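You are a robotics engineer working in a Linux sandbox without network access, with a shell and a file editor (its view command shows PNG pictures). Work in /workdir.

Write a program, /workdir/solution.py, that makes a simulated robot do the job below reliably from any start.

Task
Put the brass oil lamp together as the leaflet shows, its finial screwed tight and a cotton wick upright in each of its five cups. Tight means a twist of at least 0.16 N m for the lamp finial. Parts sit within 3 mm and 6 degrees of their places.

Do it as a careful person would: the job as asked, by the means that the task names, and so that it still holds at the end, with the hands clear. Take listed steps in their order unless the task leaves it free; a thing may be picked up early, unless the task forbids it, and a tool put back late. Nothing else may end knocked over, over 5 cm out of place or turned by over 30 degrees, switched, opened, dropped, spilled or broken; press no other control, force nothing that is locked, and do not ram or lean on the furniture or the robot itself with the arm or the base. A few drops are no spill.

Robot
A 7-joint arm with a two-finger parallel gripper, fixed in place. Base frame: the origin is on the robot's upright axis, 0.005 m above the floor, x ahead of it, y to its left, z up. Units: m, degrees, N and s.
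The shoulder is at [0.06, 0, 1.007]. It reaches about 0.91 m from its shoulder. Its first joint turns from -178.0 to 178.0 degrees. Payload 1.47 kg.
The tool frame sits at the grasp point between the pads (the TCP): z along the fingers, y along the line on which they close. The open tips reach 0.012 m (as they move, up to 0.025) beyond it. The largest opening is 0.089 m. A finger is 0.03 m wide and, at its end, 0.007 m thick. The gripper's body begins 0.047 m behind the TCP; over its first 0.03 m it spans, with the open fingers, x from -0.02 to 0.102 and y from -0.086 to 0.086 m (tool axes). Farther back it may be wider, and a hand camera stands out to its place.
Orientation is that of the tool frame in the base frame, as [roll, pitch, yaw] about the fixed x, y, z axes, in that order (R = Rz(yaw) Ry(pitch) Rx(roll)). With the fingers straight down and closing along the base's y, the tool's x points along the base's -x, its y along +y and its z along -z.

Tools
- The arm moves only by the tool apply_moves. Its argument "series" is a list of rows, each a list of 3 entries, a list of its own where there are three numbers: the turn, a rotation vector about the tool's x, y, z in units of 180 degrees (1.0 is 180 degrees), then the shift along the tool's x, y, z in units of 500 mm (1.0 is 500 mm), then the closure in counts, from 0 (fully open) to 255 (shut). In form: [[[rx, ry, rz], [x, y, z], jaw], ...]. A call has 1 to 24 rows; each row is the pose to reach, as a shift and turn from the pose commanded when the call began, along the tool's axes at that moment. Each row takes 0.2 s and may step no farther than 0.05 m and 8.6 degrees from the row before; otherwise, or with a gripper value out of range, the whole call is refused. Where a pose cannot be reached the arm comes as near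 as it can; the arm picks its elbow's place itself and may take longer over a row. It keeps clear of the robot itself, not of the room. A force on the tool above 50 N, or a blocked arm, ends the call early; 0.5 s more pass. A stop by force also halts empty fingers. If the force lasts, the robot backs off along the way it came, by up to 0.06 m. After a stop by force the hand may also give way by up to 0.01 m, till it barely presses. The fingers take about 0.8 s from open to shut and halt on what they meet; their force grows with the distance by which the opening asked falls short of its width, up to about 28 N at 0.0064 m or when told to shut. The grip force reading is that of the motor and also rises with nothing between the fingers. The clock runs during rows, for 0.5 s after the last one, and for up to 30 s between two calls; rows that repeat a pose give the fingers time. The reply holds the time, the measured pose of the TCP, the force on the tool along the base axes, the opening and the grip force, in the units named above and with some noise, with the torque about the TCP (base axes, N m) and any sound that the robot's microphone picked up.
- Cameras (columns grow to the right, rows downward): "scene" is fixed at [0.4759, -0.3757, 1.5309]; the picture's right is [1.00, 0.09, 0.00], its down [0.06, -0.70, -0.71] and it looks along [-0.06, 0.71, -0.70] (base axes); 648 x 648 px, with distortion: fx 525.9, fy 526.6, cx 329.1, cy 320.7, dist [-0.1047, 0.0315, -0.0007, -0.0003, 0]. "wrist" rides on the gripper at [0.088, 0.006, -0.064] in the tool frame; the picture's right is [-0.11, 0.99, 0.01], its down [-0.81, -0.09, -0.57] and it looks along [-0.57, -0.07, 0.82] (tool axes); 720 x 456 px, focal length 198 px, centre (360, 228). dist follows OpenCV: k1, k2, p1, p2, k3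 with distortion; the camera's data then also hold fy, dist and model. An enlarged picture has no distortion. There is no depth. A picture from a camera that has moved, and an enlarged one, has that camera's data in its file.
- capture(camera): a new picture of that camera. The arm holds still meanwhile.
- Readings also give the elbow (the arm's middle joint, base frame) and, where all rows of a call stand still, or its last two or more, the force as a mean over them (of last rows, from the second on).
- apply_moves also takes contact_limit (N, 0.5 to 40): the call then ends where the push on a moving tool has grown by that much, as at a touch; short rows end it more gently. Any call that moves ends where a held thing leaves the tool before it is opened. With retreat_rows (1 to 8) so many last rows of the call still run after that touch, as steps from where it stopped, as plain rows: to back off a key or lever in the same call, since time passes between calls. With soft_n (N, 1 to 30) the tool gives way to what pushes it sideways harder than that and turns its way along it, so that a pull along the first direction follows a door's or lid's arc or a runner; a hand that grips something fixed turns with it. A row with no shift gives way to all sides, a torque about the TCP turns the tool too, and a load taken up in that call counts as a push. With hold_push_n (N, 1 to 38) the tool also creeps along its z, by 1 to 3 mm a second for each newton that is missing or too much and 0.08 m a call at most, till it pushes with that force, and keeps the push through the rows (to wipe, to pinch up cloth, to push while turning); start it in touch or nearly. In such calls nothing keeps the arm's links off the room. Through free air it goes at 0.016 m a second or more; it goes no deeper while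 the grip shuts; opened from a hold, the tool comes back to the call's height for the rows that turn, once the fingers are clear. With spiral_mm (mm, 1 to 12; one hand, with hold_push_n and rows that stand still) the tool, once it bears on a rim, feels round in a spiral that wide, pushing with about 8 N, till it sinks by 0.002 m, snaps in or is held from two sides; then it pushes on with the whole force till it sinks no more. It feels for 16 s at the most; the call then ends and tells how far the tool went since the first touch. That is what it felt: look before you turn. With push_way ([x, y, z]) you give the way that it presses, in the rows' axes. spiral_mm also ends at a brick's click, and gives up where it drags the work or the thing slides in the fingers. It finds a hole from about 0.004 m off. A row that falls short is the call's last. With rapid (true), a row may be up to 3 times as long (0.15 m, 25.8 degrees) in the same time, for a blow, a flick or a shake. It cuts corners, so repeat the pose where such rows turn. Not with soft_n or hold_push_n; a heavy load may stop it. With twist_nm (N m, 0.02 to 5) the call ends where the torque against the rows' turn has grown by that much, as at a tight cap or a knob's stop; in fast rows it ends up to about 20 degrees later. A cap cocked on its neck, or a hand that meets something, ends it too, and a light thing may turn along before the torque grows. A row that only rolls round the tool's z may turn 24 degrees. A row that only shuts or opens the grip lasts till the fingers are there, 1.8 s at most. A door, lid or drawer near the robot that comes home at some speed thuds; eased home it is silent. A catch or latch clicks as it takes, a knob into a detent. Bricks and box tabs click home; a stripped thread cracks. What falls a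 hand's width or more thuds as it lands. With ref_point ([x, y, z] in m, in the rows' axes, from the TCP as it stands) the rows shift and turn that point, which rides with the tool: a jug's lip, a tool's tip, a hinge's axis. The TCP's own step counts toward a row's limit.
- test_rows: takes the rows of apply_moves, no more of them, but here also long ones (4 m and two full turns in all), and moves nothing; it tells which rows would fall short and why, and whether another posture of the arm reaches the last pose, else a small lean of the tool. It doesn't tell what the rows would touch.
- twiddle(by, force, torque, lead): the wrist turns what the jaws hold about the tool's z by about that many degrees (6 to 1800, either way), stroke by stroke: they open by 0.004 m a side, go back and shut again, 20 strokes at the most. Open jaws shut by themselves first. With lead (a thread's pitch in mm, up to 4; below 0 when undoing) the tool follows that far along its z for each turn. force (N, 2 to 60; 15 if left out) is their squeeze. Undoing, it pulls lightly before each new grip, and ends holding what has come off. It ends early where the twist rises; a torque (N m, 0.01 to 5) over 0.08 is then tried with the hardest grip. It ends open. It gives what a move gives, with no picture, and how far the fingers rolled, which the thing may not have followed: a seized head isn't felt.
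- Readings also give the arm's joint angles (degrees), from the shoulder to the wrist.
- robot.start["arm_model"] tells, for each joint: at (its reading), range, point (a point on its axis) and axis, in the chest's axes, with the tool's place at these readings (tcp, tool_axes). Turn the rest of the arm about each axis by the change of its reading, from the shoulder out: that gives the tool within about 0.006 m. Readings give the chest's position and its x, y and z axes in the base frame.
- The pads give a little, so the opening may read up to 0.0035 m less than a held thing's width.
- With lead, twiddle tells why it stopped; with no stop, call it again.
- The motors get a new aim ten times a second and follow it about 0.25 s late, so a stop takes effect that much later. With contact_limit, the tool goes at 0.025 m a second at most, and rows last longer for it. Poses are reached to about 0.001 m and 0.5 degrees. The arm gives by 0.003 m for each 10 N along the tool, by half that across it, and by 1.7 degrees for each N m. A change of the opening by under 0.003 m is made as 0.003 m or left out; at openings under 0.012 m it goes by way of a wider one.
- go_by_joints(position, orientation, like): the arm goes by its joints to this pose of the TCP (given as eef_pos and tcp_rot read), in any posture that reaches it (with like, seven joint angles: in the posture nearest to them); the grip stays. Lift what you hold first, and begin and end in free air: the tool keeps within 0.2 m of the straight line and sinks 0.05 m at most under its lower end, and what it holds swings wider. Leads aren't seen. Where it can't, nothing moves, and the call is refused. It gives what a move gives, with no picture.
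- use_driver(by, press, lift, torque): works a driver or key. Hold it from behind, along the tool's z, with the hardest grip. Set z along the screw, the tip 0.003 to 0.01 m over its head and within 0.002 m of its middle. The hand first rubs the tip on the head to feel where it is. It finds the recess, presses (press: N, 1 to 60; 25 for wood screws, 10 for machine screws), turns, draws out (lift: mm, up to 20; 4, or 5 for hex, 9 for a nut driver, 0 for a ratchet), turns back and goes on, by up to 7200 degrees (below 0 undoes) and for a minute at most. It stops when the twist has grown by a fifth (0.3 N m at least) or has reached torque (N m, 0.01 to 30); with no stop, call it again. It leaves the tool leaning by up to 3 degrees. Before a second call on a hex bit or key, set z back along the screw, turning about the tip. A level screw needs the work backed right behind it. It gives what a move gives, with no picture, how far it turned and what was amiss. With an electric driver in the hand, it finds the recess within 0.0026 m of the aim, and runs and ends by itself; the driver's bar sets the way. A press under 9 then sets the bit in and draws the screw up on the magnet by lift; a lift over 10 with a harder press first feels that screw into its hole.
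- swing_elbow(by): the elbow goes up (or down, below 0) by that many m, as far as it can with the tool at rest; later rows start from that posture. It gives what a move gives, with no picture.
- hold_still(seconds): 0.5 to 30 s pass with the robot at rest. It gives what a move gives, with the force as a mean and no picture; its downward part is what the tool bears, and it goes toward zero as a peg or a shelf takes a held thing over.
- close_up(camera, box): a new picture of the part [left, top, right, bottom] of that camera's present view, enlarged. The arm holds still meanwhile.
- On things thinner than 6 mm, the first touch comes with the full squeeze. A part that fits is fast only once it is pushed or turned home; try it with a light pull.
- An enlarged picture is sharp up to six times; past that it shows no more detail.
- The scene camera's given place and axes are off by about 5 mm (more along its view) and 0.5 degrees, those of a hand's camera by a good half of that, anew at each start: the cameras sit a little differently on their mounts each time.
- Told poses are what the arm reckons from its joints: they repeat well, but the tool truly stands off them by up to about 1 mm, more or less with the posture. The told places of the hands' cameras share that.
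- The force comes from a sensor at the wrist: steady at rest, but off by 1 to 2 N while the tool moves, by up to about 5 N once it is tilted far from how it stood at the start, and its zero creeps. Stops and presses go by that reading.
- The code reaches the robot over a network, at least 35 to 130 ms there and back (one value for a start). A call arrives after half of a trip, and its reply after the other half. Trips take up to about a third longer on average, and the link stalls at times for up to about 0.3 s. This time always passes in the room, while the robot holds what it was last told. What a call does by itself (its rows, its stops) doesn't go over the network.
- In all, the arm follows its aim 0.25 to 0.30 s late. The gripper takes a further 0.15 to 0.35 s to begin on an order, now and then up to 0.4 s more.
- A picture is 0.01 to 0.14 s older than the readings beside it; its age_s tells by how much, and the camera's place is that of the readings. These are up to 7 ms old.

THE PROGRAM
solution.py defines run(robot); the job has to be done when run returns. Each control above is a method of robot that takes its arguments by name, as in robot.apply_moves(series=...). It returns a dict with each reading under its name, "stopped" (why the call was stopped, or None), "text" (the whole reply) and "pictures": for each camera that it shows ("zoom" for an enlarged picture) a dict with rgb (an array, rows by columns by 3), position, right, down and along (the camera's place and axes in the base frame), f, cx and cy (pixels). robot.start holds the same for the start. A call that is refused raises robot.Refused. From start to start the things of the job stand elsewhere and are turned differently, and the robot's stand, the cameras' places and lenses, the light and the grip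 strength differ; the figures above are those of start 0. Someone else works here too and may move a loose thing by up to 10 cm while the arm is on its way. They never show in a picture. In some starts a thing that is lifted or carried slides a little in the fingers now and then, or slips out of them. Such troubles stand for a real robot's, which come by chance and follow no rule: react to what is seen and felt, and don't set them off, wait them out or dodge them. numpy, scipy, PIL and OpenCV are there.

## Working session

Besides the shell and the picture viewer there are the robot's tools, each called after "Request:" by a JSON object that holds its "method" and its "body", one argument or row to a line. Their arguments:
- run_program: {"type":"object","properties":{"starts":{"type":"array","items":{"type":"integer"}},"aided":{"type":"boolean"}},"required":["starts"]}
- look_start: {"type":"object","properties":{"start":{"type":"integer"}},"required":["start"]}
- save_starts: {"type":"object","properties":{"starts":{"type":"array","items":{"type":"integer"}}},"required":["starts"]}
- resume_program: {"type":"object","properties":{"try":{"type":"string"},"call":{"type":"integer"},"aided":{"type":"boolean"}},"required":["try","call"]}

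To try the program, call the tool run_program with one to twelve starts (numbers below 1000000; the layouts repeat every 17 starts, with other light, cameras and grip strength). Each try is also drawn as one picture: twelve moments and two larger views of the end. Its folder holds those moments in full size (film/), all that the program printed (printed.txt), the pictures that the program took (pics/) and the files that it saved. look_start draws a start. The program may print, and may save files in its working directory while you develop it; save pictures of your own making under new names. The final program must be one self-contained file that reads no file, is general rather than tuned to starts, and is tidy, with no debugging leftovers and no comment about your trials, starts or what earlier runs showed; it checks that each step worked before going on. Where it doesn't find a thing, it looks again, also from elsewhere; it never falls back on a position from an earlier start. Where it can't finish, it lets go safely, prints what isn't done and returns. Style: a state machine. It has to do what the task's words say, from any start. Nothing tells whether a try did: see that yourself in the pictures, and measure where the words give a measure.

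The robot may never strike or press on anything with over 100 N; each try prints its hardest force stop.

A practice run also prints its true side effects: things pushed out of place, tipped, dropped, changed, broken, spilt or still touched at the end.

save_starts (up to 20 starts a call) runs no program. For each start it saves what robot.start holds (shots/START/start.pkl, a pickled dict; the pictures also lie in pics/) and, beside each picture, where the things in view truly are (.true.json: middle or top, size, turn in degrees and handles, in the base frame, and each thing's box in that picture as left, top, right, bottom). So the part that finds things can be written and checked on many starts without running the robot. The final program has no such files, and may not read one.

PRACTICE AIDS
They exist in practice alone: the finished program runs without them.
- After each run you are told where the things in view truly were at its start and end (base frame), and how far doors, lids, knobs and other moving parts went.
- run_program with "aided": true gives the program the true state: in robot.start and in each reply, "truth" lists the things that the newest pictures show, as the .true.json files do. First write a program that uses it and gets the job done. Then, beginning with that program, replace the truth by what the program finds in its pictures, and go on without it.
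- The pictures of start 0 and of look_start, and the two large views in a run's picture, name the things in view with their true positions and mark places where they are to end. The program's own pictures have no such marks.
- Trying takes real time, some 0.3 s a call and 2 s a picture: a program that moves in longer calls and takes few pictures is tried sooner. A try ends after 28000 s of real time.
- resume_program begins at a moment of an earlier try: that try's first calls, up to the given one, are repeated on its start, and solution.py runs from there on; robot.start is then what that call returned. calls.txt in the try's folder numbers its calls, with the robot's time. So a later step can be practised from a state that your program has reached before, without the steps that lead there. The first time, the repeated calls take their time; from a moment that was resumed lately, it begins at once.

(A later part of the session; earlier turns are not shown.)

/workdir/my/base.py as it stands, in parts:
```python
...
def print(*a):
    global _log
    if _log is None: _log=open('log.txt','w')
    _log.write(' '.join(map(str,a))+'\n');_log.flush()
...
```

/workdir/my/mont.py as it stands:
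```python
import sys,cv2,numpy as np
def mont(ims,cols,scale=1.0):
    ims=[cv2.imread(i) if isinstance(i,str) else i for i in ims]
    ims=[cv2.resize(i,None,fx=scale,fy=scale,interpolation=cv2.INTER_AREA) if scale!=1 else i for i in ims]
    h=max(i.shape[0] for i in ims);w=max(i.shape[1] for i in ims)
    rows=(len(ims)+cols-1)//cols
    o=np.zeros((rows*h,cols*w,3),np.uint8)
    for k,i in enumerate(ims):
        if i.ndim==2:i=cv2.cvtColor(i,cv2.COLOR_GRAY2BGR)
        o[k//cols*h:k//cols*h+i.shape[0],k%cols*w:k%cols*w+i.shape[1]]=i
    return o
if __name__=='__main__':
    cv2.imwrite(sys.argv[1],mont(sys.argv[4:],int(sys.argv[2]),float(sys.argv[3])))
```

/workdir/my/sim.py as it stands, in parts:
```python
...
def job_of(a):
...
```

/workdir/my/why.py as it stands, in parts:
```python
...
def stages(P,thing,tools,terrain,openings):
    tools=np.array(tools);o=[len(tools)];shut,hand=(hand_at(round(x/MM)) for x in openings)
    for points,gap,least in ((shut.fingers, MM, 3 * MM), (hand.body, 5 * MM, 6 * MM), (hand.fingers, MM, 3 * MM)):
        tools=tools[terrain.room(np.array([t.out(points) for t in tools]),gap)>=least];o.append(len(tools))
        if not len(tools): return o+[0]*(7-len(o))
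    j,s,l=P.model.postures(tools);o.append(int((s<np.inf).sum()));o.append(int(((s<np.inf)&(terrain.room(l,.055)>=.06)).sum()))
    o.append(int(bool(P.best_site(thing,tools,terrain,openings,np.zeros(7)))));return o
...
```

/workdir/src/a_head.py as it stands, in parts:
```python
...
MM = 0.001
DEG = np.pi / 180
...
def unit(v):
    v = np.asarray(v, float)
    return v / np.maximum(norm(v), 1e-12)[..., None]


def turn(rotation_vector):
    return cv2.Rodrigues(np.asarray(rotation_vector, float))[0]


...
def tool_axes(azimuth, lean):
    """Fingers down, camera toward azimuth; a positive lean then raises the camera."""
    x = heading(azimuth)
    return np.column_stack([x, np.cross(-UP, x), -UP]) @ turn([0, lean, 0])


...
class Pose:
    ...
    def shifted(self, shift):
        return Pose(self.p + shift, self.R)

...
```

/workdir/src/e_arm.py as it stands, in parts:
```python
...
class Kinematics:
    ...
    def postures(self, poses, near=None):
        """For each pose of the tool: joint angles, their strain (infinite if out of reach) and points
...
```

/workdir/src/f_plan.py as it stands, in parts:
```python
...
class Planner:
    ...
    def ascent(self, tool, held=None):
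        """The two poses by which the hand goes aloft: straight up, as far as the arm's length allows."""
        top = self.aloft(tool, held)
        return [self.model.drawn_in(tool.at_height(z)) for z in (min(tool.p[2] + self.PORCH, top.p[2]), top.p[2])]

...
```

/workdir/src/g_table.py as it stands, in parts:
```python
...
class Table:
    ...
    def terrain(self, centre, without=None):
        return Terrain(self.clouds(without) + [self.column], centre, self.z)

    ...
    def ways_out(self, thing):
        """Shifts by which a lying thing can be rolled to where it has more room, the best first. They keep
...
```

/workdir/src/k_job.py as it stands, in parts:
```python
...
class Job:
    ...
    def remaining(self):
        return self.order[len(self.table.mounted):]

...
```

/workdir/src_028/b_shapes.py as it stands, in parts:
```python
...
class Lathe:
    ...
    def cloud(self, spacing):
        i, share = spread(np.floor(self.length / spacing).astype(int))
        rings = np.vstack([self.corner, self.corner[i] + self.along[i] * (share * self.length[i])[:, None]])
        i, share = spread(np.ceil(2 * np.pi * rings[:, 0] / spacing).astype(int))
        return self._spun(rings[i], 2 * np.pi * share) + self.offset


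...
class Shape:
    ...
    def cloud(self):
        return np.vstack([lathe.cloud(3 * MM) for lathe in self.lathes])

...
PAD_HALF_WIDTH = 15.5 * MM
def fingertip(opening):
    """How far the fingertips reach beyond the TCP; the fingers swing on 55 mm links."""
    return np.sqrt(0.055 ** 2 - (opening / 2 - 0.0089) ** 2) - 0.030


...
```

```bash
cd /workdir && cat my/show.py my/off.py my/aid.py my/sim.py my/why.py
```

```text
exec(open('/workdir/my/off.py').read())
ims=[]
for a in sys.argv[1:]:
    r,n=a.split(':');f=glob.glob(f'/workdir/runs/{r}/d{int(n):03d}_*.pkl')[0];d=pickle.load(open(f,'rb'));w=un(d['what']);V=un(d['views'])
    if d['tag']=='held': V=[v.from_tool() for v in V]
    w=w[:-1] if d['tag']=='lamp' else w[-1:] if isinstance(w,list) else [w] if isinstance(w,(Thing,Slab)) else []
    for v in V:
        im=draw(v,w,min(720/v.size[0],456/v.size[1]),f'{a} {d["tag"]}');c=np.zeros((456,720,3),np.uint8);c[:im.shape[0],:im.shape[1]]=im[:456,:720];ims.append(c)
if len(ims)%2: ims.append(0*ims[0])
cv2.imwrite('/tmp/a.jpg',np.vstack([np.hstack(ims[i:i+2]) for i in range(0,len(ims),2)]))
import sys,os,glob,pickle,time
sys.path.insert(0,'/workdir/my')
from mont import mont
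for _f in sorted(glob.glob('/workdir/src/*.py')): exec(compile(open(_f).read(),_f,'exec'))
np.set_printoptions(precision=2,suppress=True,linewidth=170)
def mkview(d): return View(cv2.imdecode(d['png'],1),Pose(*d['pose']),d['focal'],d['centre'],tool=Pose(*d['tool']),opening=d['opening'])
def load(s):
    D=pickle.load(open(f'/workdir/data/{s}.pkl','rb'));V={}
    for tag,d in D['views']: V.setdefault(tag,[]).append(mkview(d))
    D['V']=V;D['s']=D['truth'][0]['size'][2]/.228;D['table']=D['truth'][0]['foot_top_z'][0];return D
def shape_of(n):
    for k,s in (('foot',FOOT),('bell',BELL),('wide',WIDE),('vase',VASE),('narrow',NARROW),('neck',NECK),('dish',DISH),('finial',FINIAL),('cotton',WICK)):
        if k in n: return s
def true_thing(t,s):
    sh=shape_of(t['name']);R=turn(UP*t['yaw']*DEG)@turn([0,-t['tilt']*DEG,0])
    if sh is DISH:
        R=R@turn(UP*90*DEG);return Thing(sh,Pose(np.array(t['centre'])-R[:,2]*sh.height*s/2-R[:,0]*.0054*s,R),s)
    return Thing(sh,Pose(np.array(t['centre'])-R[:,2]*sh.height*s/2,R),s)
def draw(v,things,k=1,txt=None,sp=1.5):
    im=cv2.resize(v.rgb[...,::-1],None,fx=k,fy=k)
    for t in things:
        P,A,o=t.edges(v.pose.p,sp*MM);ok=v.shows(P)
        for u,oo in zip(v.project(P[ok]),o[ok]): cv2.circle(im,tuple(np.round(((u+.5)*k-.5)*8).astype(int)),5,(255,0,0) if oo else (255,0,255),-1,cv2.LINE_AA,3)
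    if txt is not None: cv2.putText(im,str(txt),(3,14),0,.45,(0,0,255),1)
    return im
SH={x.name:x for x in STEM+(DISH,FINIAL,WICK,FOOT)}
SH['lamp']=FOOT
def un(t):
    if isinstance(t,list): return [un(x) for x in t]
    if isinstance(t,dict): return replace(mkview(t),held=un(t.get('held')),valid=None if t.get('valid') is None else cv2.imdecode(t['valid'],0))
    if isinstance(t,tuple) and isinstance(t[0],str) and t[0]=='T': return Thing(SH[t[1]],Pose(t[2],t[3]),t[4],t[5])
    if isinstance(t,tuple) and isinstance(t[0],str) and t[0]=='S': return Slab(Pose(t[1],t[2]),*t[3:])
    return t
def traces(run,tag='*'):
    o=[]
    for f in sorted(glob.glob(f'/workdir/runs/{run}/d*{tag}*.pkl')):
        d=pickle.load(open(f,'rb'));o.append((un(d['what']),un(d['views'])))
    return o
def table_of(run,name='state.pkl'):
    d=pickle.load(open(f'/workdir/runs/{run}/{name}','rb'));T=Table(un(d['foot']),np.array([.06,0,1.007]));T.loose,T.mounted,T.boards,T.leaflet=[un(d[k]) for k in('loose','mounted','boards','leaflet')];T.d=d;return T
def TRACE(*a): pass
def shape_of(n):
    for k,s in (('foot',FOOT),('bell',BELL),('wide',WIDE),('vase',VASE),('narrow',NARROW),('neck',NECK),('dish',DISH),('finial',FINIAL),('cotton',WICK)):
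        if k in n: return s
def true_thing(t,s,az=None):
    sh=shape_of(t['name']);R=turn(UP*t['yaw']*DEG)@turn([0,-t['tilt']*DEG,0])
    if az is not None: R=turn(UP*az)@turn([0,t['tilt']*DEG,0])
    if sh is DISH:
        R=R@turn(UP*90*DEG);return Thing(sh,Pose(np.array(t['centre'])-R[:,2]*sh.height*s/2-R[:,0]*.0054*s,R),s)
    if sh is FOOT: R=np.eye(3)
    return Thing(sh,Pose(np.array(t['centre'])-R[:,2]*sh.height*s/2,R),s)
def furnish(T,more):
    for k,t in more.items():
        R=turn(UP*t['yaw']*DEG)
        if 'board' in k: T.boards.append(Slab(Pose(np.r_[t['centre'][:2],t['foot_top_z'][1]],R),np.array(t['size'][:2])/2))
        if 'leaflet' in k: T.leaflet=Slab(Pose(np.array(t['centre'])-R[:,1]*.02,R@turn([60*DEG,0,0])),np.array([.2,.145]))
def resumed_arm(robot):
    import pickle
    if 'wrist' in robot.start.get('pictures',{}) and 'arm_model' in robot.start and robot.start['time']<.1: return Arm(robot)
    S=pickle.load(open('/workdir/shots/0/start.pkl','rb'))
    r=robot.hold_still(seconds=.5)
    robot.start={**S,**r,'pictures':robot.capture(camera='wrist')['pictures'],'arm_model':S['arm_model']}
    arm=Arm(robot);arm.model=Kinematics(S)
    arm.jaw=255 if r['grip_force']>15 else round(255*(1-r['opening']/FULL_OPENING))
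    return arm
exec(open('/workdir/my/off.py').read());exec(open('/workdir/my/aid.py').read())
G=pickle.load(open('/workdir/data/gt.pkl','rb'))
class FakeRobot:
    def __init__(s,n): s.start=pickle.load(open(f'/workdir/shots/{n}/start.pkl','rb'))
def lean_of(g): a=g.held.axis;return round(np.degrees(np.arctan2(a[0],-a[2])))
def job_of(a):
    if '_' in a:
        r,_,st=a.partition(':');s=int(r.split('start')[1])%17;J=Job(FakeRobot(s));T=table_of(r,f'state{st}.pkl' if st else os.path.basename(sorted(glob.glob(f'/workdir/runs/{r}/state*.pkl'))[0]))
        for k in('foot','loose','mounted','boards','leaflet'): setattr(J.table,k,getattr(T,k))
        if not T.loose: J.table.loose=[T.grounded(Thing(SH[n],Pose(p,R),T.scale)) for n,p,R in G[s]]
        lv=traces(r,'leaflet')
        if lv: J.table.leaflet=refit_leaflet(T,T.leaflet,lv[-1][1][0])
    else:
        s=int(a);J=Job(FakeRobot(s));D=pickle.load(open(f'/workdir/data/{s}.pkl','rb'));sc=D['truth'][0]['size'][2]/.228;T=J.table
        T.foot=true_thing(D['truth'][0],sc);furnish(T,D['more']);T.loose=[T.grounded(Thing(SH[n],Pose(p,R),sc)) for n,p,R in G[s]]
    return J
def simulate(J,quiet=True):
    T=J.table
    for k in range(30):
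        if not J.remaining: break
        J.twist_reached=True;t=time.time();st=J.choose().__name__;e=J.errand;dt=time.time()-t
        if st=='take':
            u=e.thing;on=norm((e.leave.thing.middle-T.foot.middle)*LEVEL)<T.foot.radius;T.loose.remove(u)
            if not quiet or u.tilt>.1 or not on or e.take.cost+e.leave.cost>3.5 or e.grip.play<.01:
                print(f"{u.shape.name[:4]}({u.tilt/DEG:.0f}{'' if on else '>%.0f'%(e.leave.thing.tilt/DEG)}):{lean_of(e.grip)}/{e.grip.cost:.1f}{'T'*(e.grip.play<.01)}{'E'*int(abs(e.grip.held.axis[1])>.5)},{e.take.cost:.1f}{'n'*int(e.take.joints[5]<0)},{e.leave.cost:.1f}{'n'*int(e.leave.joints[5]<0)} {dt:.0f}s",end=' | ')
            T.mount(e.leave.thing) if on else T.loose.append(e.leave.thing)
        else:
            for u in T.loose:
                r=u.shape is J.remaining[0] and J.planner.stroke(u,J.arm.joints)
                if r: break
            if not r: print('STUCK',J.remaining[0].name,end=' ');return False
            site,sh=r;ac=unit(np.cross(UP,u.axis));mv=sh-ac*(ac@sh)*(1-1/1.6)
            print('stroke',u.shape.name[:4],(mv*1000).round()[:2],'across %.0f'%(mv@ac*1000),'lean %.0f'%(angle_between(site.tool.R[:,2],-UP)/DEG),end=' | ')
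            T.loose.remove(u);T.loose.append(u.at(u.pose.shifted(mv)))
    return not J.remaining
if __name__=='__main__':
  for a in sys.argv[1:]:
    print(a,end=': ');simulate(job_of(a));print(flush=True)
__name__='x';exec(open('/workdir/my/sim.py').read())
def stages(P,thing,tools,terrain,openings):
    tools=np.array(tools);o=[len(tools)];shut,hand=(hand_at(round(x/MM)) for x in openings)
    for points,gap,least in ((shut.fingers, MM, 3 * MM), (hand.body, 5 * MM, 6 * MM), (hand.fingers, MM, 3 * MM)):
        tools=tools[terrain.room(np.array([t.out(points) for t in tools]),gap)>=least];o.append(len(tools))
        if not len(tools): return o+[0]*(7-len(o))
    j,s,l=P.model.postures(tools);o.append(int((s<np.inf).sum()));o.append(int(((s<np.inf)&(terrain.room(l,.055)>=.06)).sum()))
    o.append(int(bool(P.best_site(thing,tools,terrain,openings,np.zeros(7)))));return o
def top(J,u,r=.15):
    te=J.table.terrain(u.middle);h=te.levels[0].reshape(te.side,te.side);k=int(r/te.CELL);c=te.side//2
    im=cv2.applyColorMap(np.clip(np.sqrt(np.maximum(h[c-k:c+k,c-k:c+k][::-1,::-1]-J.table.z,0)/.25)*255,0,255).astype(np.uint8),cv2.COLORMAP_TURBO);return cv2.resize(im,(450,450))
ims=[]
for a in sys.argv[1:]:
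    J=job_of(a);simulate(J);T,P,K=J.table,J.planner,J.arm.model;u=[x for x in T.loose if x.shape is J.remaining[0]][0];te=T.terrain(u.middle,without=u)
    print('\n',a,u.middle,u.axis,'reach',K.reach(u.middle),'bearing',K.bearing(u.middle)/DEG);ims.append(top(J,u))
    for goals,sill in J.goals_aside(u):
        print('aside',[(lean_of(g),stages(P,u,[g.tool(u,r) for r in P.ROLLS],te,(g.width,g.wide))[1:]) for g in grips_for(u,goals[0],sill) if g.play<.01 and stages(P,u,[g.tool(u,r) for r in P.ROLLS],te,(g.width,g.wide))[3]])
    crest=u.cloud[u.cloud[:,2]>u.cloud[:,2].max()-.0005].mean(0);ac=unit(np.cross(UP,u.axis))
    print('ways',(T.ways_out(u)[:,:2]*1000).round().tolist())
    for lean in np.arange(-63,64,7)*DEG:
        tools=[]
        for way in(ac,-ac):
            R=tool_axes(np.arctan2(way[1],way[0]),0)@turn([lean*np.sign(way@ac),0,0]);tools.append(Pose(crest-R@[0,7*MM*np.sign(lean*(way@ac)),fingertip(0)],R))
        print(round(lean/DEG),''.join(map(str,stages(P,u,tools,te,(0,0))[1:])),end=' ')
cv2.imwrite('/tmp/a.jpg',np.hstack(ims))
```

```bash
cd /workdir && ls runs/032_start55/pics | wc -l; ls runs/032_start55/pics | head; python3 my/show.py 032_start55:26 032_start46:42 032_start46:43
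```

```text
806
000_scene.json
000_scene.png
000_wrist.json
000_wrist.png
001_scene.json
001_scene.png
006_zoom.json
006_zoom.png
007_zoom.json
007_zoom.png
```

View /tmp/a.jpg

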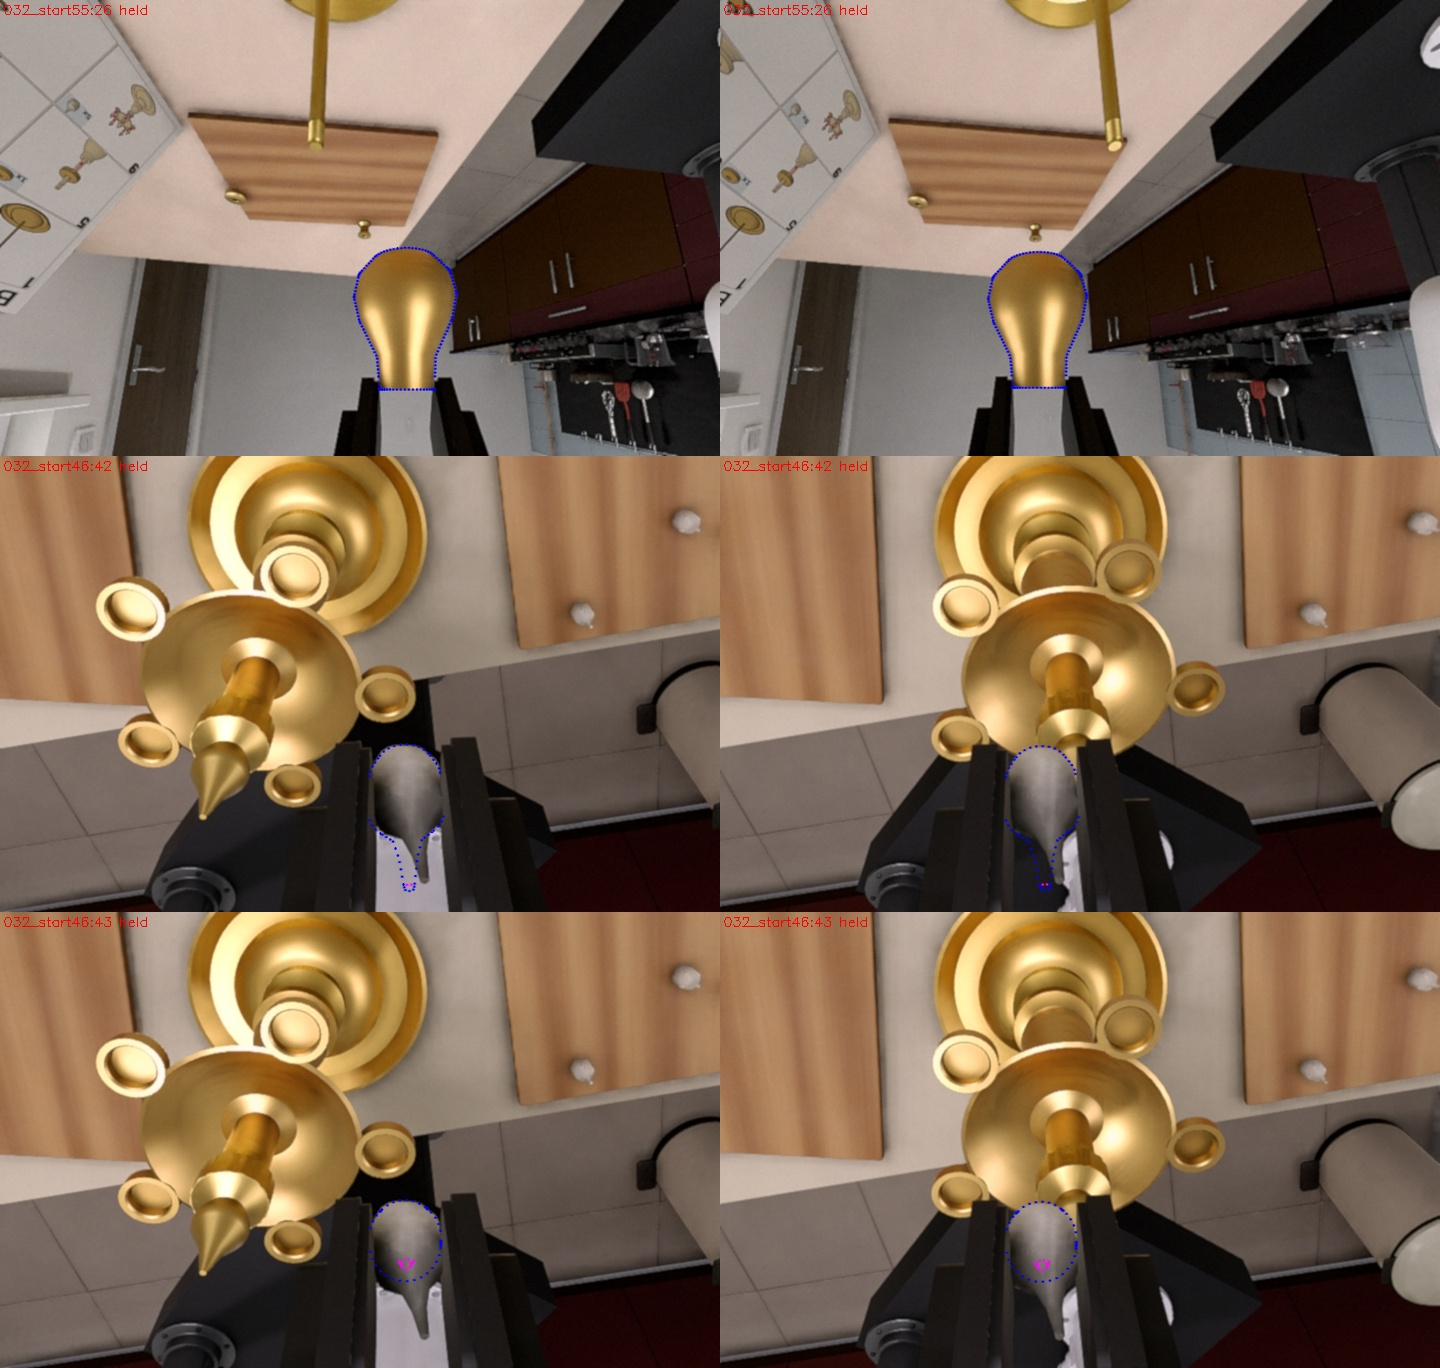

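```bash
cd /workdir && cat my/brief.py; for r in runs/03[12]_start* runs/02[68]_start*; do python3 my/brief.py $r | python3 -c "
import sys,re
o=[]
for l in sys.stdin:
    if l.startswith('##'): name=l.strip();continue
    for m in re.finditer(r'held(\d+) \(([-\d.]+),([-\d.]+),([-\d.]+)\) (-?\d+)d (\.\d+)',l):
        v=[float(x) for x in m.groups()[1:4]]
        if sum(x*x for x in v)**.5>1.6 or abs(int(m[5]))>3: o.append(l.split(':')[0]+' '+m[0])
print(name,' ; '.join(o))
"; done
```

```text
import sys,re,glob
def dz(l):
    m=re.findall(r'@\[([^\]]*)\] tilt ([\d.]+) s [\d.]+ sup ([\d.]+)',l)
    a,b=[[float(x) for x in k[0].split()] for k in m[:2]];return '('+','.join(f'{y-x:.1f}' for x,y in zip(a,b))+f') {float(m[1][1])-float(m[0][1]):.0f}d {m[1][2][1:]}'
for r in sys.argv[1:]:
    print('\n##',r,end='')
    for l in open(f'{r}/log.txt'):
        w=l.split();k=w[2] if w[1].isdigit() else w[1];rest=re.sub(r' +',' ',re.sub(r'np.float64|array|[()]','',l.split(k,1)[1].strip()))
        if k=='errand': print('\n'+rest.split('@')[0][:6],re.search(r'tilt \d+',rest)[0][5:],re.search(r'lean \S+',rest)[0][5:],end=': ')
        elif k in('seen','aim','held'): print(k+w[1],dz(l),end=' | ')
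        elif k=='shut': print('shut',rest.split(',')[0],end=' | ')
        elif k=='lamp': print('lamp',rest[-3:],end=' | ')
        elif k=='twiddle': print('tw',rest[:9],end=' | ')
        elif k in('STATE','sag','loose','foot','pano','leaflet','leafwide','icons','confirm','missing'): pass
        else: print(k+(w[1] if w[1].isdigit() else ''),rest[:150],end=' | ')
## runs/031_start11 
## runs/031_start13 neck 0 40 held30 (-2.0,-0.0,2.9) 0d .83
## runs/031_start3 
## runs/031_start4 
## runs/031_start5 finial 108 110 held41 (-1.8,-0.1,-1.5) -0d .73
## runs/031_start6 
## runs/032_start37 
## runs/032_start42 wick 0 0 held45 (1.2,-0.3,1.5) -2d .81
## runs/032_start44 wick 0 0 held51 (0.9,-1.1,1.0) -5d .51 ; wick 0 0 held52 (-0.2,-0.9,3.5) 1d .54
## runs/032_start46 wick 6 0 held43 (1.4,0.0,7.8) -32d .54
## runs/032_start48 
## runs/032_start49 
## runs/032_start50 
## runs/032_start55 wide c 0 -50 held22 (0.9,0.0,1.0) 4d .73 ; vase 0 -50 held26 (3.5,0.2,2.8) 1d .79 ; wick 96 100 held62 (-7.3,1.2,-0.6) 4d .46
## runs/026_start0 finial 76 40 held36 (-1.6,-0.2,2.5) -1d .70
## runs/026_start3 
## runs/026_start6 
## runs/026_start7 finial 90 50 held39 (-1.5,0.1,1.3) -0d .74
## runs/028_start1 
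## runs/028_start11refused [ 22., 9., 3., 92., -32., 109., 132.], [-20., -54., -0., 159., 3., 23., -4.] | SETBACK go_by_joints was refused: it found no way there; nothing moved | refused [ 24., 9., 0., 93., -31., 109., 132.], [-19., -55., -0., 158., 3., 24., -4.] | SETBACK go_by_joints was refused: it found no way there; nothing moved | refused [ 24., 9., 1., 93., -32., 109., 132.], [-20., -54., -0., 159., 3., 23., -4.] | SETBACK go_by_joints was refused: it found no way there; nothing moved | refused [ 24., 9., 1., 93., -32., 109., 132.], [-19., -55., -0., 158., 3., 24., -4.] | SETBACK go_by_joints was refused: it found no way there; nothing moved | refused [ 24., 9., 1., 93., -32., 109., 132.], [-20., -54., -0., 159., 3., 23., -4.] | SETBACK go_by_joints was refused: it found no way there; nothing moved | refused [ 26., 9., -1., 93., -31., 109., 132.], [-18., -55., -0., 158., 3., 24., -4.] | SETBACK go_by_joints was refused: it found no way there; nothing moved | refused [ 24., 9., 1., 93., -31., 109., 132.], [-20., -54., -0., 159., 3., 23., -4.] | SETBACK go_by_joints was refused: it found no way there; nothing moved | refused [ 23., 9., 2., 93., -32., 109., 133.], [-19., -55., -0., 158., 3., 24., -4.] | SETBACK go_by_joints was refused: it found no way there; nothing moved | refused [ 24., 9., 2., 93., -32., 109., 132.], [-20., -55., -0., 159., 3., 23., -4.] | SETBACK go_by_joints was refused: it found no way there; nothing moved | refused [ 22., 9., 3., 93., -32., 109., 132.], [-19., -55., -0., 158., 3., 24., -4.] | SETBACK go_by_joints was refused: it found no way there; nothing moved | refused [ 24., 9., 2., 93., -31., 109., 132.], [-20., -55., -0., 159., 3., 23., -4.] | SETBACK go_by_joints was refused: it found no way there; nothing moved | refused [ 25., 9., 0.,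 93., -31., 109., 132.], [-19., -55., -0., 158., 3., 23., -4.] | SETBACK go_by_joints was refused: it found no way there; nothing moved | 
## runs/028_start13SETBACK a pose is out of reach | SETBACK a pose is out of reach | SETBACK a pose is out of reach | SETBACK a pose is out of reach | SETBACK a pose is out of reach | SETBACK a pose is out of reach | SETBACK a pose is out of reach | SETBACK a pose is out of reach | SETBACK a pose is out of reach | SETBACK a pose is out of reach | SETBACK a pose is out of reach | SETBACK a pose is out of reach | 
## runs/028_start2 
## runs/028_start3 
## runs/028_start4 
## runs/028_start5 
## runs/028_start9 
```

```bash
cd /workdir && grep -E "stroke|pressed|loose" runs/032_start37/log.txt | sed 's/.*\(vase@[^|]*\).*/\1/' | cut -c1-200 | head -12; python3 my/why.py 032_start37:2 | cut -c1-1500; python3 - <<'E'
import cv2,glob,numpy as np
a=cv2.imread('/tmp/a.jpg');f=sorted(glob.glob('/workdir/runs/032_start37/film/*.png'));b=cv2.imread(f[-1]);print(b.shape);b=cv2.resize(b,None,fx=450/b.shape[0],fy=450/b.shape[0])
c=cv2.resize(cv2.imread('/workdir/runs/032_start37/pics/000_scene.png'),(450,450))
cv2.imwrite('/tmp/a.jpg',np.hstack([a,b,c]))
E
```

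```text
vase@[332.9 677.8 765.3] tilt 106.6 s 0.935 sup 0.80
[327s] 18 stroke (array([-0.66,  0.71, -1.79]), array([-14.44,  21.14,   0.  ]), array([ 0.26, -0.11,  0.78]))
[329s]  pressed [-0.19  0.17  2.7 ]
[333s] 19 stroked (None, array([1.33, 0.42, 3.14]))
vase@[326.3 690.9 765.4] tilt 107.0 s 0.935 sup 0.77
vase@[326.3 690.9 765.4] tilt 107.0 s 0.935 sup 0.77 
vase@[326.3 690.9 765.4] tilt 107.0 s 0.935 sup 0.77 
vase@[326.3 690.9 765.4] tilt 107.0 s 0.935 sup 0.77 
vase@[326.3 690.9 765.4] tilt 107.0 s 0.935 sup 0.77 
vase@[326.3 690.9 765.4] tilt 107.0 s 0.935 sup 0.77 
vase@[326.3 690.9 765.4] tilt 107.0 s 0.935 sup 0.77 
vase@[326.3 690.9 765.4] tilt 107.0 s 0.935 sup 0.77 
STUCK vase 
 032_start37:2 [0.33 0.69 0.77] [ 0.89  0.34 -0.29] reach 0.7403057291702868 bearing 68.91702060328049
aside []
aside [(180, [7, 3, 3, 0, 0, 0]), (180, [4, 1, 1, 0, 0, 0]), (180, [8, 4, 4, 0, 0, 0]), (180, [8, 3, 3, 0, 0, 0])]
ways [[-6.0, 15.0], [-10.0, 26.0], [-3.0, 7.0]]
-63 200000 -56 222221 -49 222221 -42 222111 -35 222111 -28 222110 -21 200000 -14 200000 -7 200000 0 200000 7 200000 14 200000 21 200000 28 200000 35 200000 42 200000 49 000000 56 000000 63 000000 
(400, 640, 3)
```

View /tmp/a.jpg

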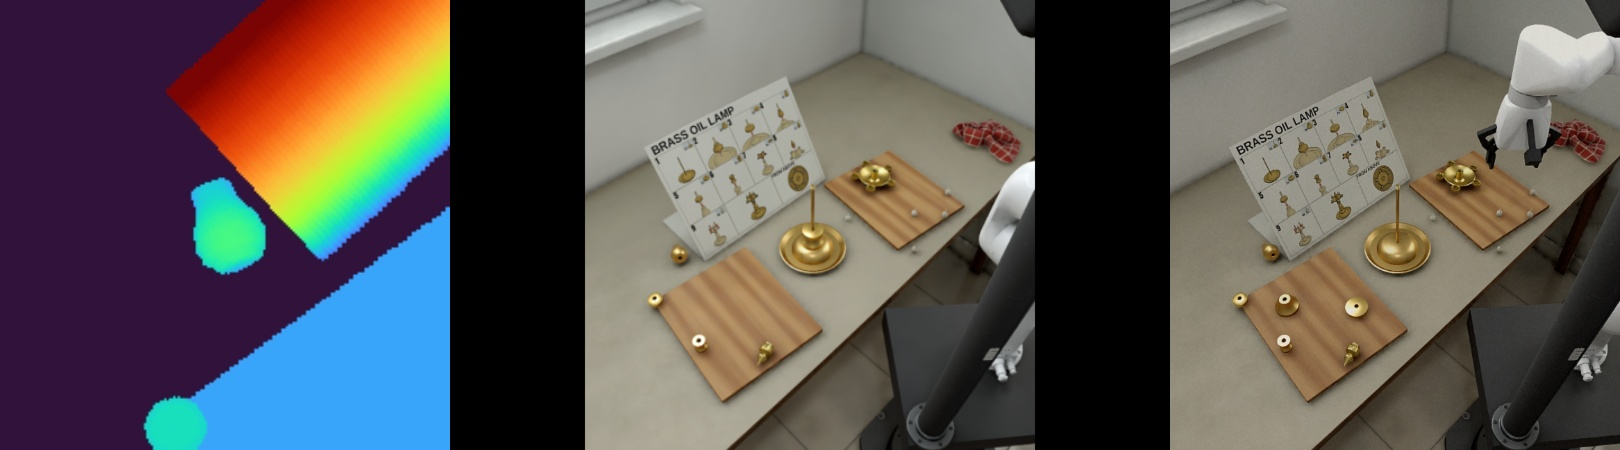

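```bash
cd /workdir && cat > /tmp/w.py <<'E'
import sys;A=sys.argv[1];sys.argv=sys.argv[:1]
src=open('/workdir/my/why.py').read().split('ims=[]')[0];exec(src)
J=job_of(A);T,P,K=J.table,J.planner,J.arm.model;u=[x for x in T.loose if x.shape is J.remaining[0]][0];te=T.terrain(u.middle,without=u)
crest = u.cloud[u.cloud[:, 2] > u.cloud[:, 2].max() - 0.5 * MM].mean(0)
for roll in T.ways_out(u):
    shift=1.6*roll;start = crest + unit(roll) * (PAD_HALF_WIDTH - 3 * MM) - shift / 2
    print(roll)
    for way, lean in itertools.product((roll, -roll), np.arange(-63, 64, 7) * DEG):
        R = tool_axes(np.arctan2(way[1], way[0]), 0) @ turn([lean, 0, 0])
        t=Pose(start - R @ [0, 7 * MM * np.sign(lean), fingertip(0)], R)
        a,b=[''.join(map(str,stages(P,u,[x],te,(0,0))[1:])) for x in (t,t.shifted(shift))]
        if a[1]=='1' or b[1]=='1': print(round(lean/DEG),a,b,np.degrees(K.postures([t])[0][0]).round(),np.degrees(K.postures([P.ascent(t)[1]])[0][0]).round(),(P.ascent(t)[1].p-t.p))
E
python3 /tmp/w.py 032_start37:2
```

```text
[-0.01  0.01  0.  ]
-56 111111 111111 [ 80.  50.   0.  83. -80.  46.  30.] [ 82.  30.   0.  78. -59.  57.  -4.] [0.   0.   0.26]
-49 111111 111111 [ 79.  49.   0.  83. -68.  42.  18.] [ 81.  31.   0.  73. -48.  58. -12.] [0.   0.   0.26]
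-42 111111 111111 [ 77.  49.   0.  80. -58.  41.   8.] [ 80.  34.   0.  66. -40.  62. -18.] [0.   0.   0.26]
-35 111111 111110 [ 76.  50.   0.  77. -45.  41.  -4.] [ 79.  38.   0.  56. -30.  68. -28.] [0.   0.   0.26]
-28 111110 111110 [ 75.  51.   0.  73. -32.  44. -16.] [ 77.  42.   0.  48. -23.  75. -34.] [-0.   -0.01  0.26]
-21 100000 111110 [ 74.  54.   0.  66. -22.  49. -24.] [ 75.  40.   0.  48. -17.  79. -36.] [-0.01 -0.03  0.25]
-14 100000 111110 [ 73.  58.   0.  57. -12.  57. -34.] [ 74.  39.   0.  48. -11.  84. -40.] [-0.02 -0.05  0.25]
-7 100000 111000 [ 71.  66.   0.  40.  -5.  69. -40.] [ 72.  38.   0.  48.  -5.  89. -42.] [-0.03 -0.07  0.25]
7 100000 111000 [ 71.  66.   0.  40.  -5.  69. 140.] [ 72.  38.   0.  48.  -5.  89. 138.] [-0.03 -0.07  0.25]
14 100000 111110 [ 73.  58.   0.  57. -12.  57. 146.] [ 74.  39.   0.  48. -11.  84. 140.] [-0.02 -0.05  0.25]
21 100000 111110 [ 74.  54.   0.  66. -22.  49. 156.] [ 75.  40.   0.  48. -17.  79. 144.] [-0.01 -0.03  0.25]
28 111000 111110 [  72.   55.    0.   63.  -56.   42. -166.] [ 77.  42.   0.  48. -23.  75. 146.] [-0.   -0.01  0.26]
35 111000 111000 [  75.   52.    0.   72.  -60.   41. -166.] [ 79.  38.   0.  56. -30.  68. 152.] [0.   0.   0.26]
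42 111000 111000 [  77.   50.    0.   78.  -63.   41. -166.] [ 80.  34.   0.  66. -40.  62. 162.] [0.   0.   0.26]
49 111110 111110 [  79.   49.    0.   83.  -68.   42. -162.] [  79.   35.    0.   63.  -63.   57. -166.] [0.   0.   0.26]
56 111110 111110 [  80.   50.    0.   83.  -80.   46. -150.] [  81.   32.    0.   72.  -69.   56. -166.] [0.   0.   0.26]
[-0.01  0.03  0.  ]
-56 111111 111111 [ 80.  48.   0.  86. -81.  46.  30.] [ 82.  28.   0.  81. -59.  56.  -4.] [0.   0.   0.26]
-49 111111 111111 [ 78.  48.   0.  85. -71.  42.  20.] [ 80.  29.   0.  75. -50.  57. -10.] [0.   0.   0.26]
-42 111111 111110 [ 77.  48.   0.  83. -58.  40.   8.] [ 79.  32.   0.  69. -40.  61. -18.] [0.   0.   0.26]
-35 111111 111110 [ 75.  48.   0.  80. -46.  40.  -4.] [ 78.  36.   0.  61. -30.  66. -28.] [0.   0.   0.26]
-28 111110 111110 [ 74.  49.   0.  76. -33.  42. -16.] [ 77.  42.   0.  48. -23.  75. -34.] [0.   0.   0.26]
-21 100000 111110 [ 73.  52.   0.  70. -22.  47. -24.] [ 75.  40.   0.  48. -17.  79. -36.] [-0.01 -0.02  0.25]
-14 100000 111000 [ 72.  56.   0.  61. -13.  55. -34.] [ 73.  39.   0.  48. -11.  84. -40.] [-0.02 -0.04  0.25]
-7 100000 111000 [ 70.  62.   0.  47.  -5.  66. -40.] [ 71.  39.   0.  47.  -5.  89. -42.] [-0.03 -0.07  0.25]
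0 100000 111000 [  74.   76.    0.   23.  169.  -76. -166.] [ 69.  38.   0.  48.  -0.  94. -42.] [-0.03 -0.09  0.25]
7 100000 111000 [  72.   76.    0.   23.  179.  -83. -166.] [ 67.  38.   0.  46.   5. 101. -46.] [-0.04 -0.1   0.25]
-7 100000 111000 [  62.   76.    0.   23.   -2.   82. -166.] [ 67.  38.   0.  46.   5. 101. 134.] [-0.04 -0.1   0.25]
0 100000 111000 [  64.   75.    0.   23.  -15.   73. -166.] [ 69.  38.   0.  48.  -0.  94. 138.] [-0.03 -0.09  0.25]
7 100000 111000 [ 70.  62.   0.  47.  -5.  66. 140.] [ 71.  39.   0.  47.  -5.  89. 138.] [-0.03 -0.07  0.25]
14 100000 111000 [ 72.  56.   0.  61. -13.  55. 146.] [ 73.  39.   0.  48. -11.  84. 140.] [-0.02 -0.04  0.25]
21 100000 111110 [ 73.  52.   0.  70. -22.  47. 156.] [ 75.  40.   0.  48. -17.  79. 144.] [-0.01 -0.02  0.25]
28 111000 111110 [  72.   53.    0.   67.  -56.   40. -166.] [ 77.  42.   0.  48. -23.  75. 146.] [0.   0.   0.26]
35 111000 111000 [  74.   50.    0.   75.  -60.   39. -166.] [ 78.  36.   0.  61. -30.  66. 152.] [0.   0.   0.26]
42 111000 111000 [  76.   48.    0.   81.  -63.   40. -166.] [ 79.  32.   0.  69. -40.  61. 162.] [0.   0.   0.26]
49 111110 111110 [  78.   48.    0.   85.  -71.   42. -160.] [  78.   33.    0.   66.  -64.   56. -166.] [0.   0.   0.26]
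56 111110 111110 [  80.   48.    0.   86.  -81.   46. -150.] [  80.   29.    0.   75.  -69.   55. -166.] [0.   0.   0.26]
63 100000 111110 [  82.   50.    0.   87.  -90.   51. -142.] [  82.   27.    0.   81.  -74.   56. -166.] [0.   0.   0.27]
[-0.    0.01  0.  ]
-56 111111 111111 [ 81.  51.   0.  82. -78.  47.  26.] [ 82.  31.   0.  76. -59.  57.  -4.] [0.   0.   0.26]
-49 111111 111111 [ 79.  50.   0.  81. -68.  43.  18.] [ 81.  33.   0.  71. -48.  59. -12.] [0.   0.   0.26]
-42 111111 111111 [ 78.  50.   0.  79. -55.  41.   6.] [ 80.  36.   0.  63. -40.  63. -18.] [0.   0.   0.26]
-35 111111 111110 [ 76.  51.   0.  75. -45.  42.  -4.] [ 79.  40.   0.  53. -31.  69. -28.] [0.   0.   0.26]
-28 111110 111110 [ 75.  52.   0.  71. -32.  45. -16.] [ 78.  43.   0.  47. -23.  76. -34.] [-0.   -0.01  0.26]
-21 111110 111110 [ 74.  55.   0.  64. -22.  50. -24.] [ 76.  41.   0.  47. -17.  80. -36.] [-0.01 -0.03  0.25]
-14 100000 111110 [ 73.  60.   0.  53. -12.  59. -34.] [ 74.  40.   0.  47. -11.  85. -40.] [-0.02 -0.06  0.25]
14 100000 111110 [ 73.  60.   0.  53. -12.  59. 146.] [ 74.  40.   0.  47. -11.  85. 140.] [-0.02 -0.06  0.25]
21 100000 111110 [ 74.  55.   0.  64. -22.  50. 156.] [ 76.  41.   0.  47. -17.  80. 144.] [-0.01 -0.03  0.25]
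28 111000 111000 [  73.   57.    0.   60.  -55.   43. -166.] [ 78.  43.   0.  47. -23.  76. 146.] [-0.   -0.01  0.26]
35 111000 111000 [  75.   53.    0.   69.  -59.   41. -166.] [ 79.  40.   0.  53. -31.  69. 152.] [0.   0.   0.26]
42 111000 111000 [  77.   51.    0.   76.  -63.   42. -166.] [ 80.  36.   0.  63. -40.  63. 162.] [0.   0.   0.26]
49 111110 111110 [  79.   50.    0.   81.  -68.   43. -162.] [  79.   37.    0.   60.  -63.   58. -166.] [0.   0.   0.26]
56 111110 111110 [  81.   51.    0.   82.  -78.   47. -154.] [  81.   33.    0.   69.  -69.   57. -166.] [0.   0.   0.26]
```

```bash
cd /workdir && grep -B7 -A8 "doesn't go into" runs/032_start44/log.txt | cut -c1-260;  python3 my/show.py 032_start44:49 032_start44:51 
```

```text
[1169s] 47 seen wick@[ 500.2 -349.2  774.5] tilt 0.0 s 1.009 sup 0.83 | wick@[ 500.2 -348.8  774.5] tilt 0.0 s 1.009 sup 0.88
[1173s]  shut (np.float64(-0.7), 25.2, [0.7, 0.1, 0.2])
[1175s]  STATE ('deliver', 808.1, 328)
[1187s] 48 aim foot@[410.7   1.4 862.8] tilt 0.0 s 1.009 sup 0.76 | lamp@[410.6   1.3 882.4] tilt 0.0 s 1.009 sup 0.64
[1187s] 49 held wick@[ 0.1  0.  17.4] tilt 179.9 s 1.009 sup 0.88 | wick@[-0.2  0.3 17. ] tilt 179.0 s 1.009 sup 0.83
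[1192s]  sag (array([-0.29,  0.14, -0.12]), array([-0.  , -0.08,  0.1 ]))
[1199s]  stop (12.0, np.float64(3.2), array([-0.35, -0.1 ,  0.18]))
[1199s]  SETBACK the wick doesn't go into its cup
[1199s]  STATE ('recover', 826.8, 328)
[1199s]  STATE ('deliver', 826.8, 328)
[1208s] 50 aim foot@[410.7   1.4 862.8] tilt 0.0 s 1.009 sup 0.76 | lamp@[410.6   1.2 882.4] tilt 0.0 s 1.009 sup 0.65
[1208s] 51 held wick@[-0.2  0.3 17. ] tilt 179.0 s 1.009 sup 0.83 | wick@[ 0.7 -0.8 18. ] tilt 173.8 s 1.009 sup 0.51
[1209s] 52 held wick@[-0.2  0.3 17. ] tilt 179.0 s 1.009 sup 0.83 | wick@[-0.4 -0.6 20.5] tilt 179.7 s 1.009 sup 0.54
[1213s]  sag (array([-0.1 ,  0.03,  0.47]), array([ 0.1 ,  0.06, -0.  ]))
[1219s]  STATE ('inspect', 844.8, 328)
[1231s] 53 lamp foot@[410.6   1.6 862.8] tilt 0.0 s 1.009 sup 0.68
```

View /tmp/a.jpg

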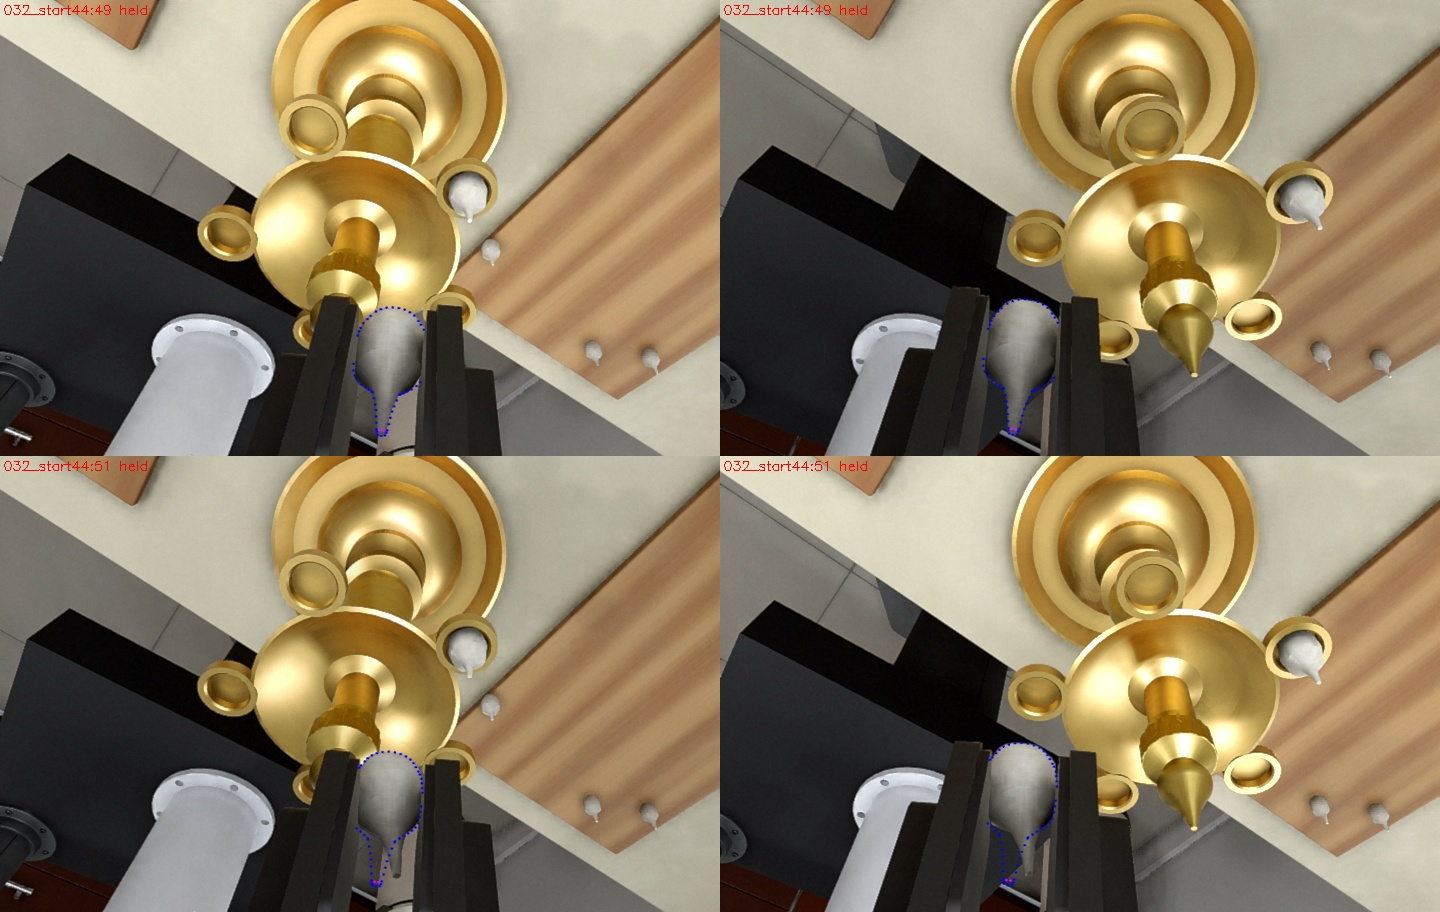

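```bash
cd /workdir && grep -E "errand wick" runs/032_start42/log.txt | tail -4 | cut -c1-120; python3 my/show.py 032_start42:63 032_start42:75 032_start42:84 032_start42:113 032_start42:131
```

```text
[1792s]  errand wick@[193.4 191.7 745. ] tilt 109.5 s 0.940 sup 0.43 lean 70 at [ 2.85  0.   24.58] w 14.6 cost 2.1 3.1 
[2002s]  errand wick@[ -1.1 369.9 764.3] tilt 0.0 s 0.940 sup 0.37 lean -10 at [11.32  0.   31.97] w 14.6 cost 2.5 0.3 0
[2768s]  errand wick@[ 404.  -106.4  753.4] tilt 10.7 s 0.940 sup 0.42 lean -40 at [18.89  0.   30.31] w 14.6 cost 2.7 0
[3231s]  errand wick@[ -1.4 369.5 763. ] tilt 0.0 s 0.940 sup 0.38 lean -10 at [11.32  0.   31.97] w 14.6 cost 2.5 0.4 0
```

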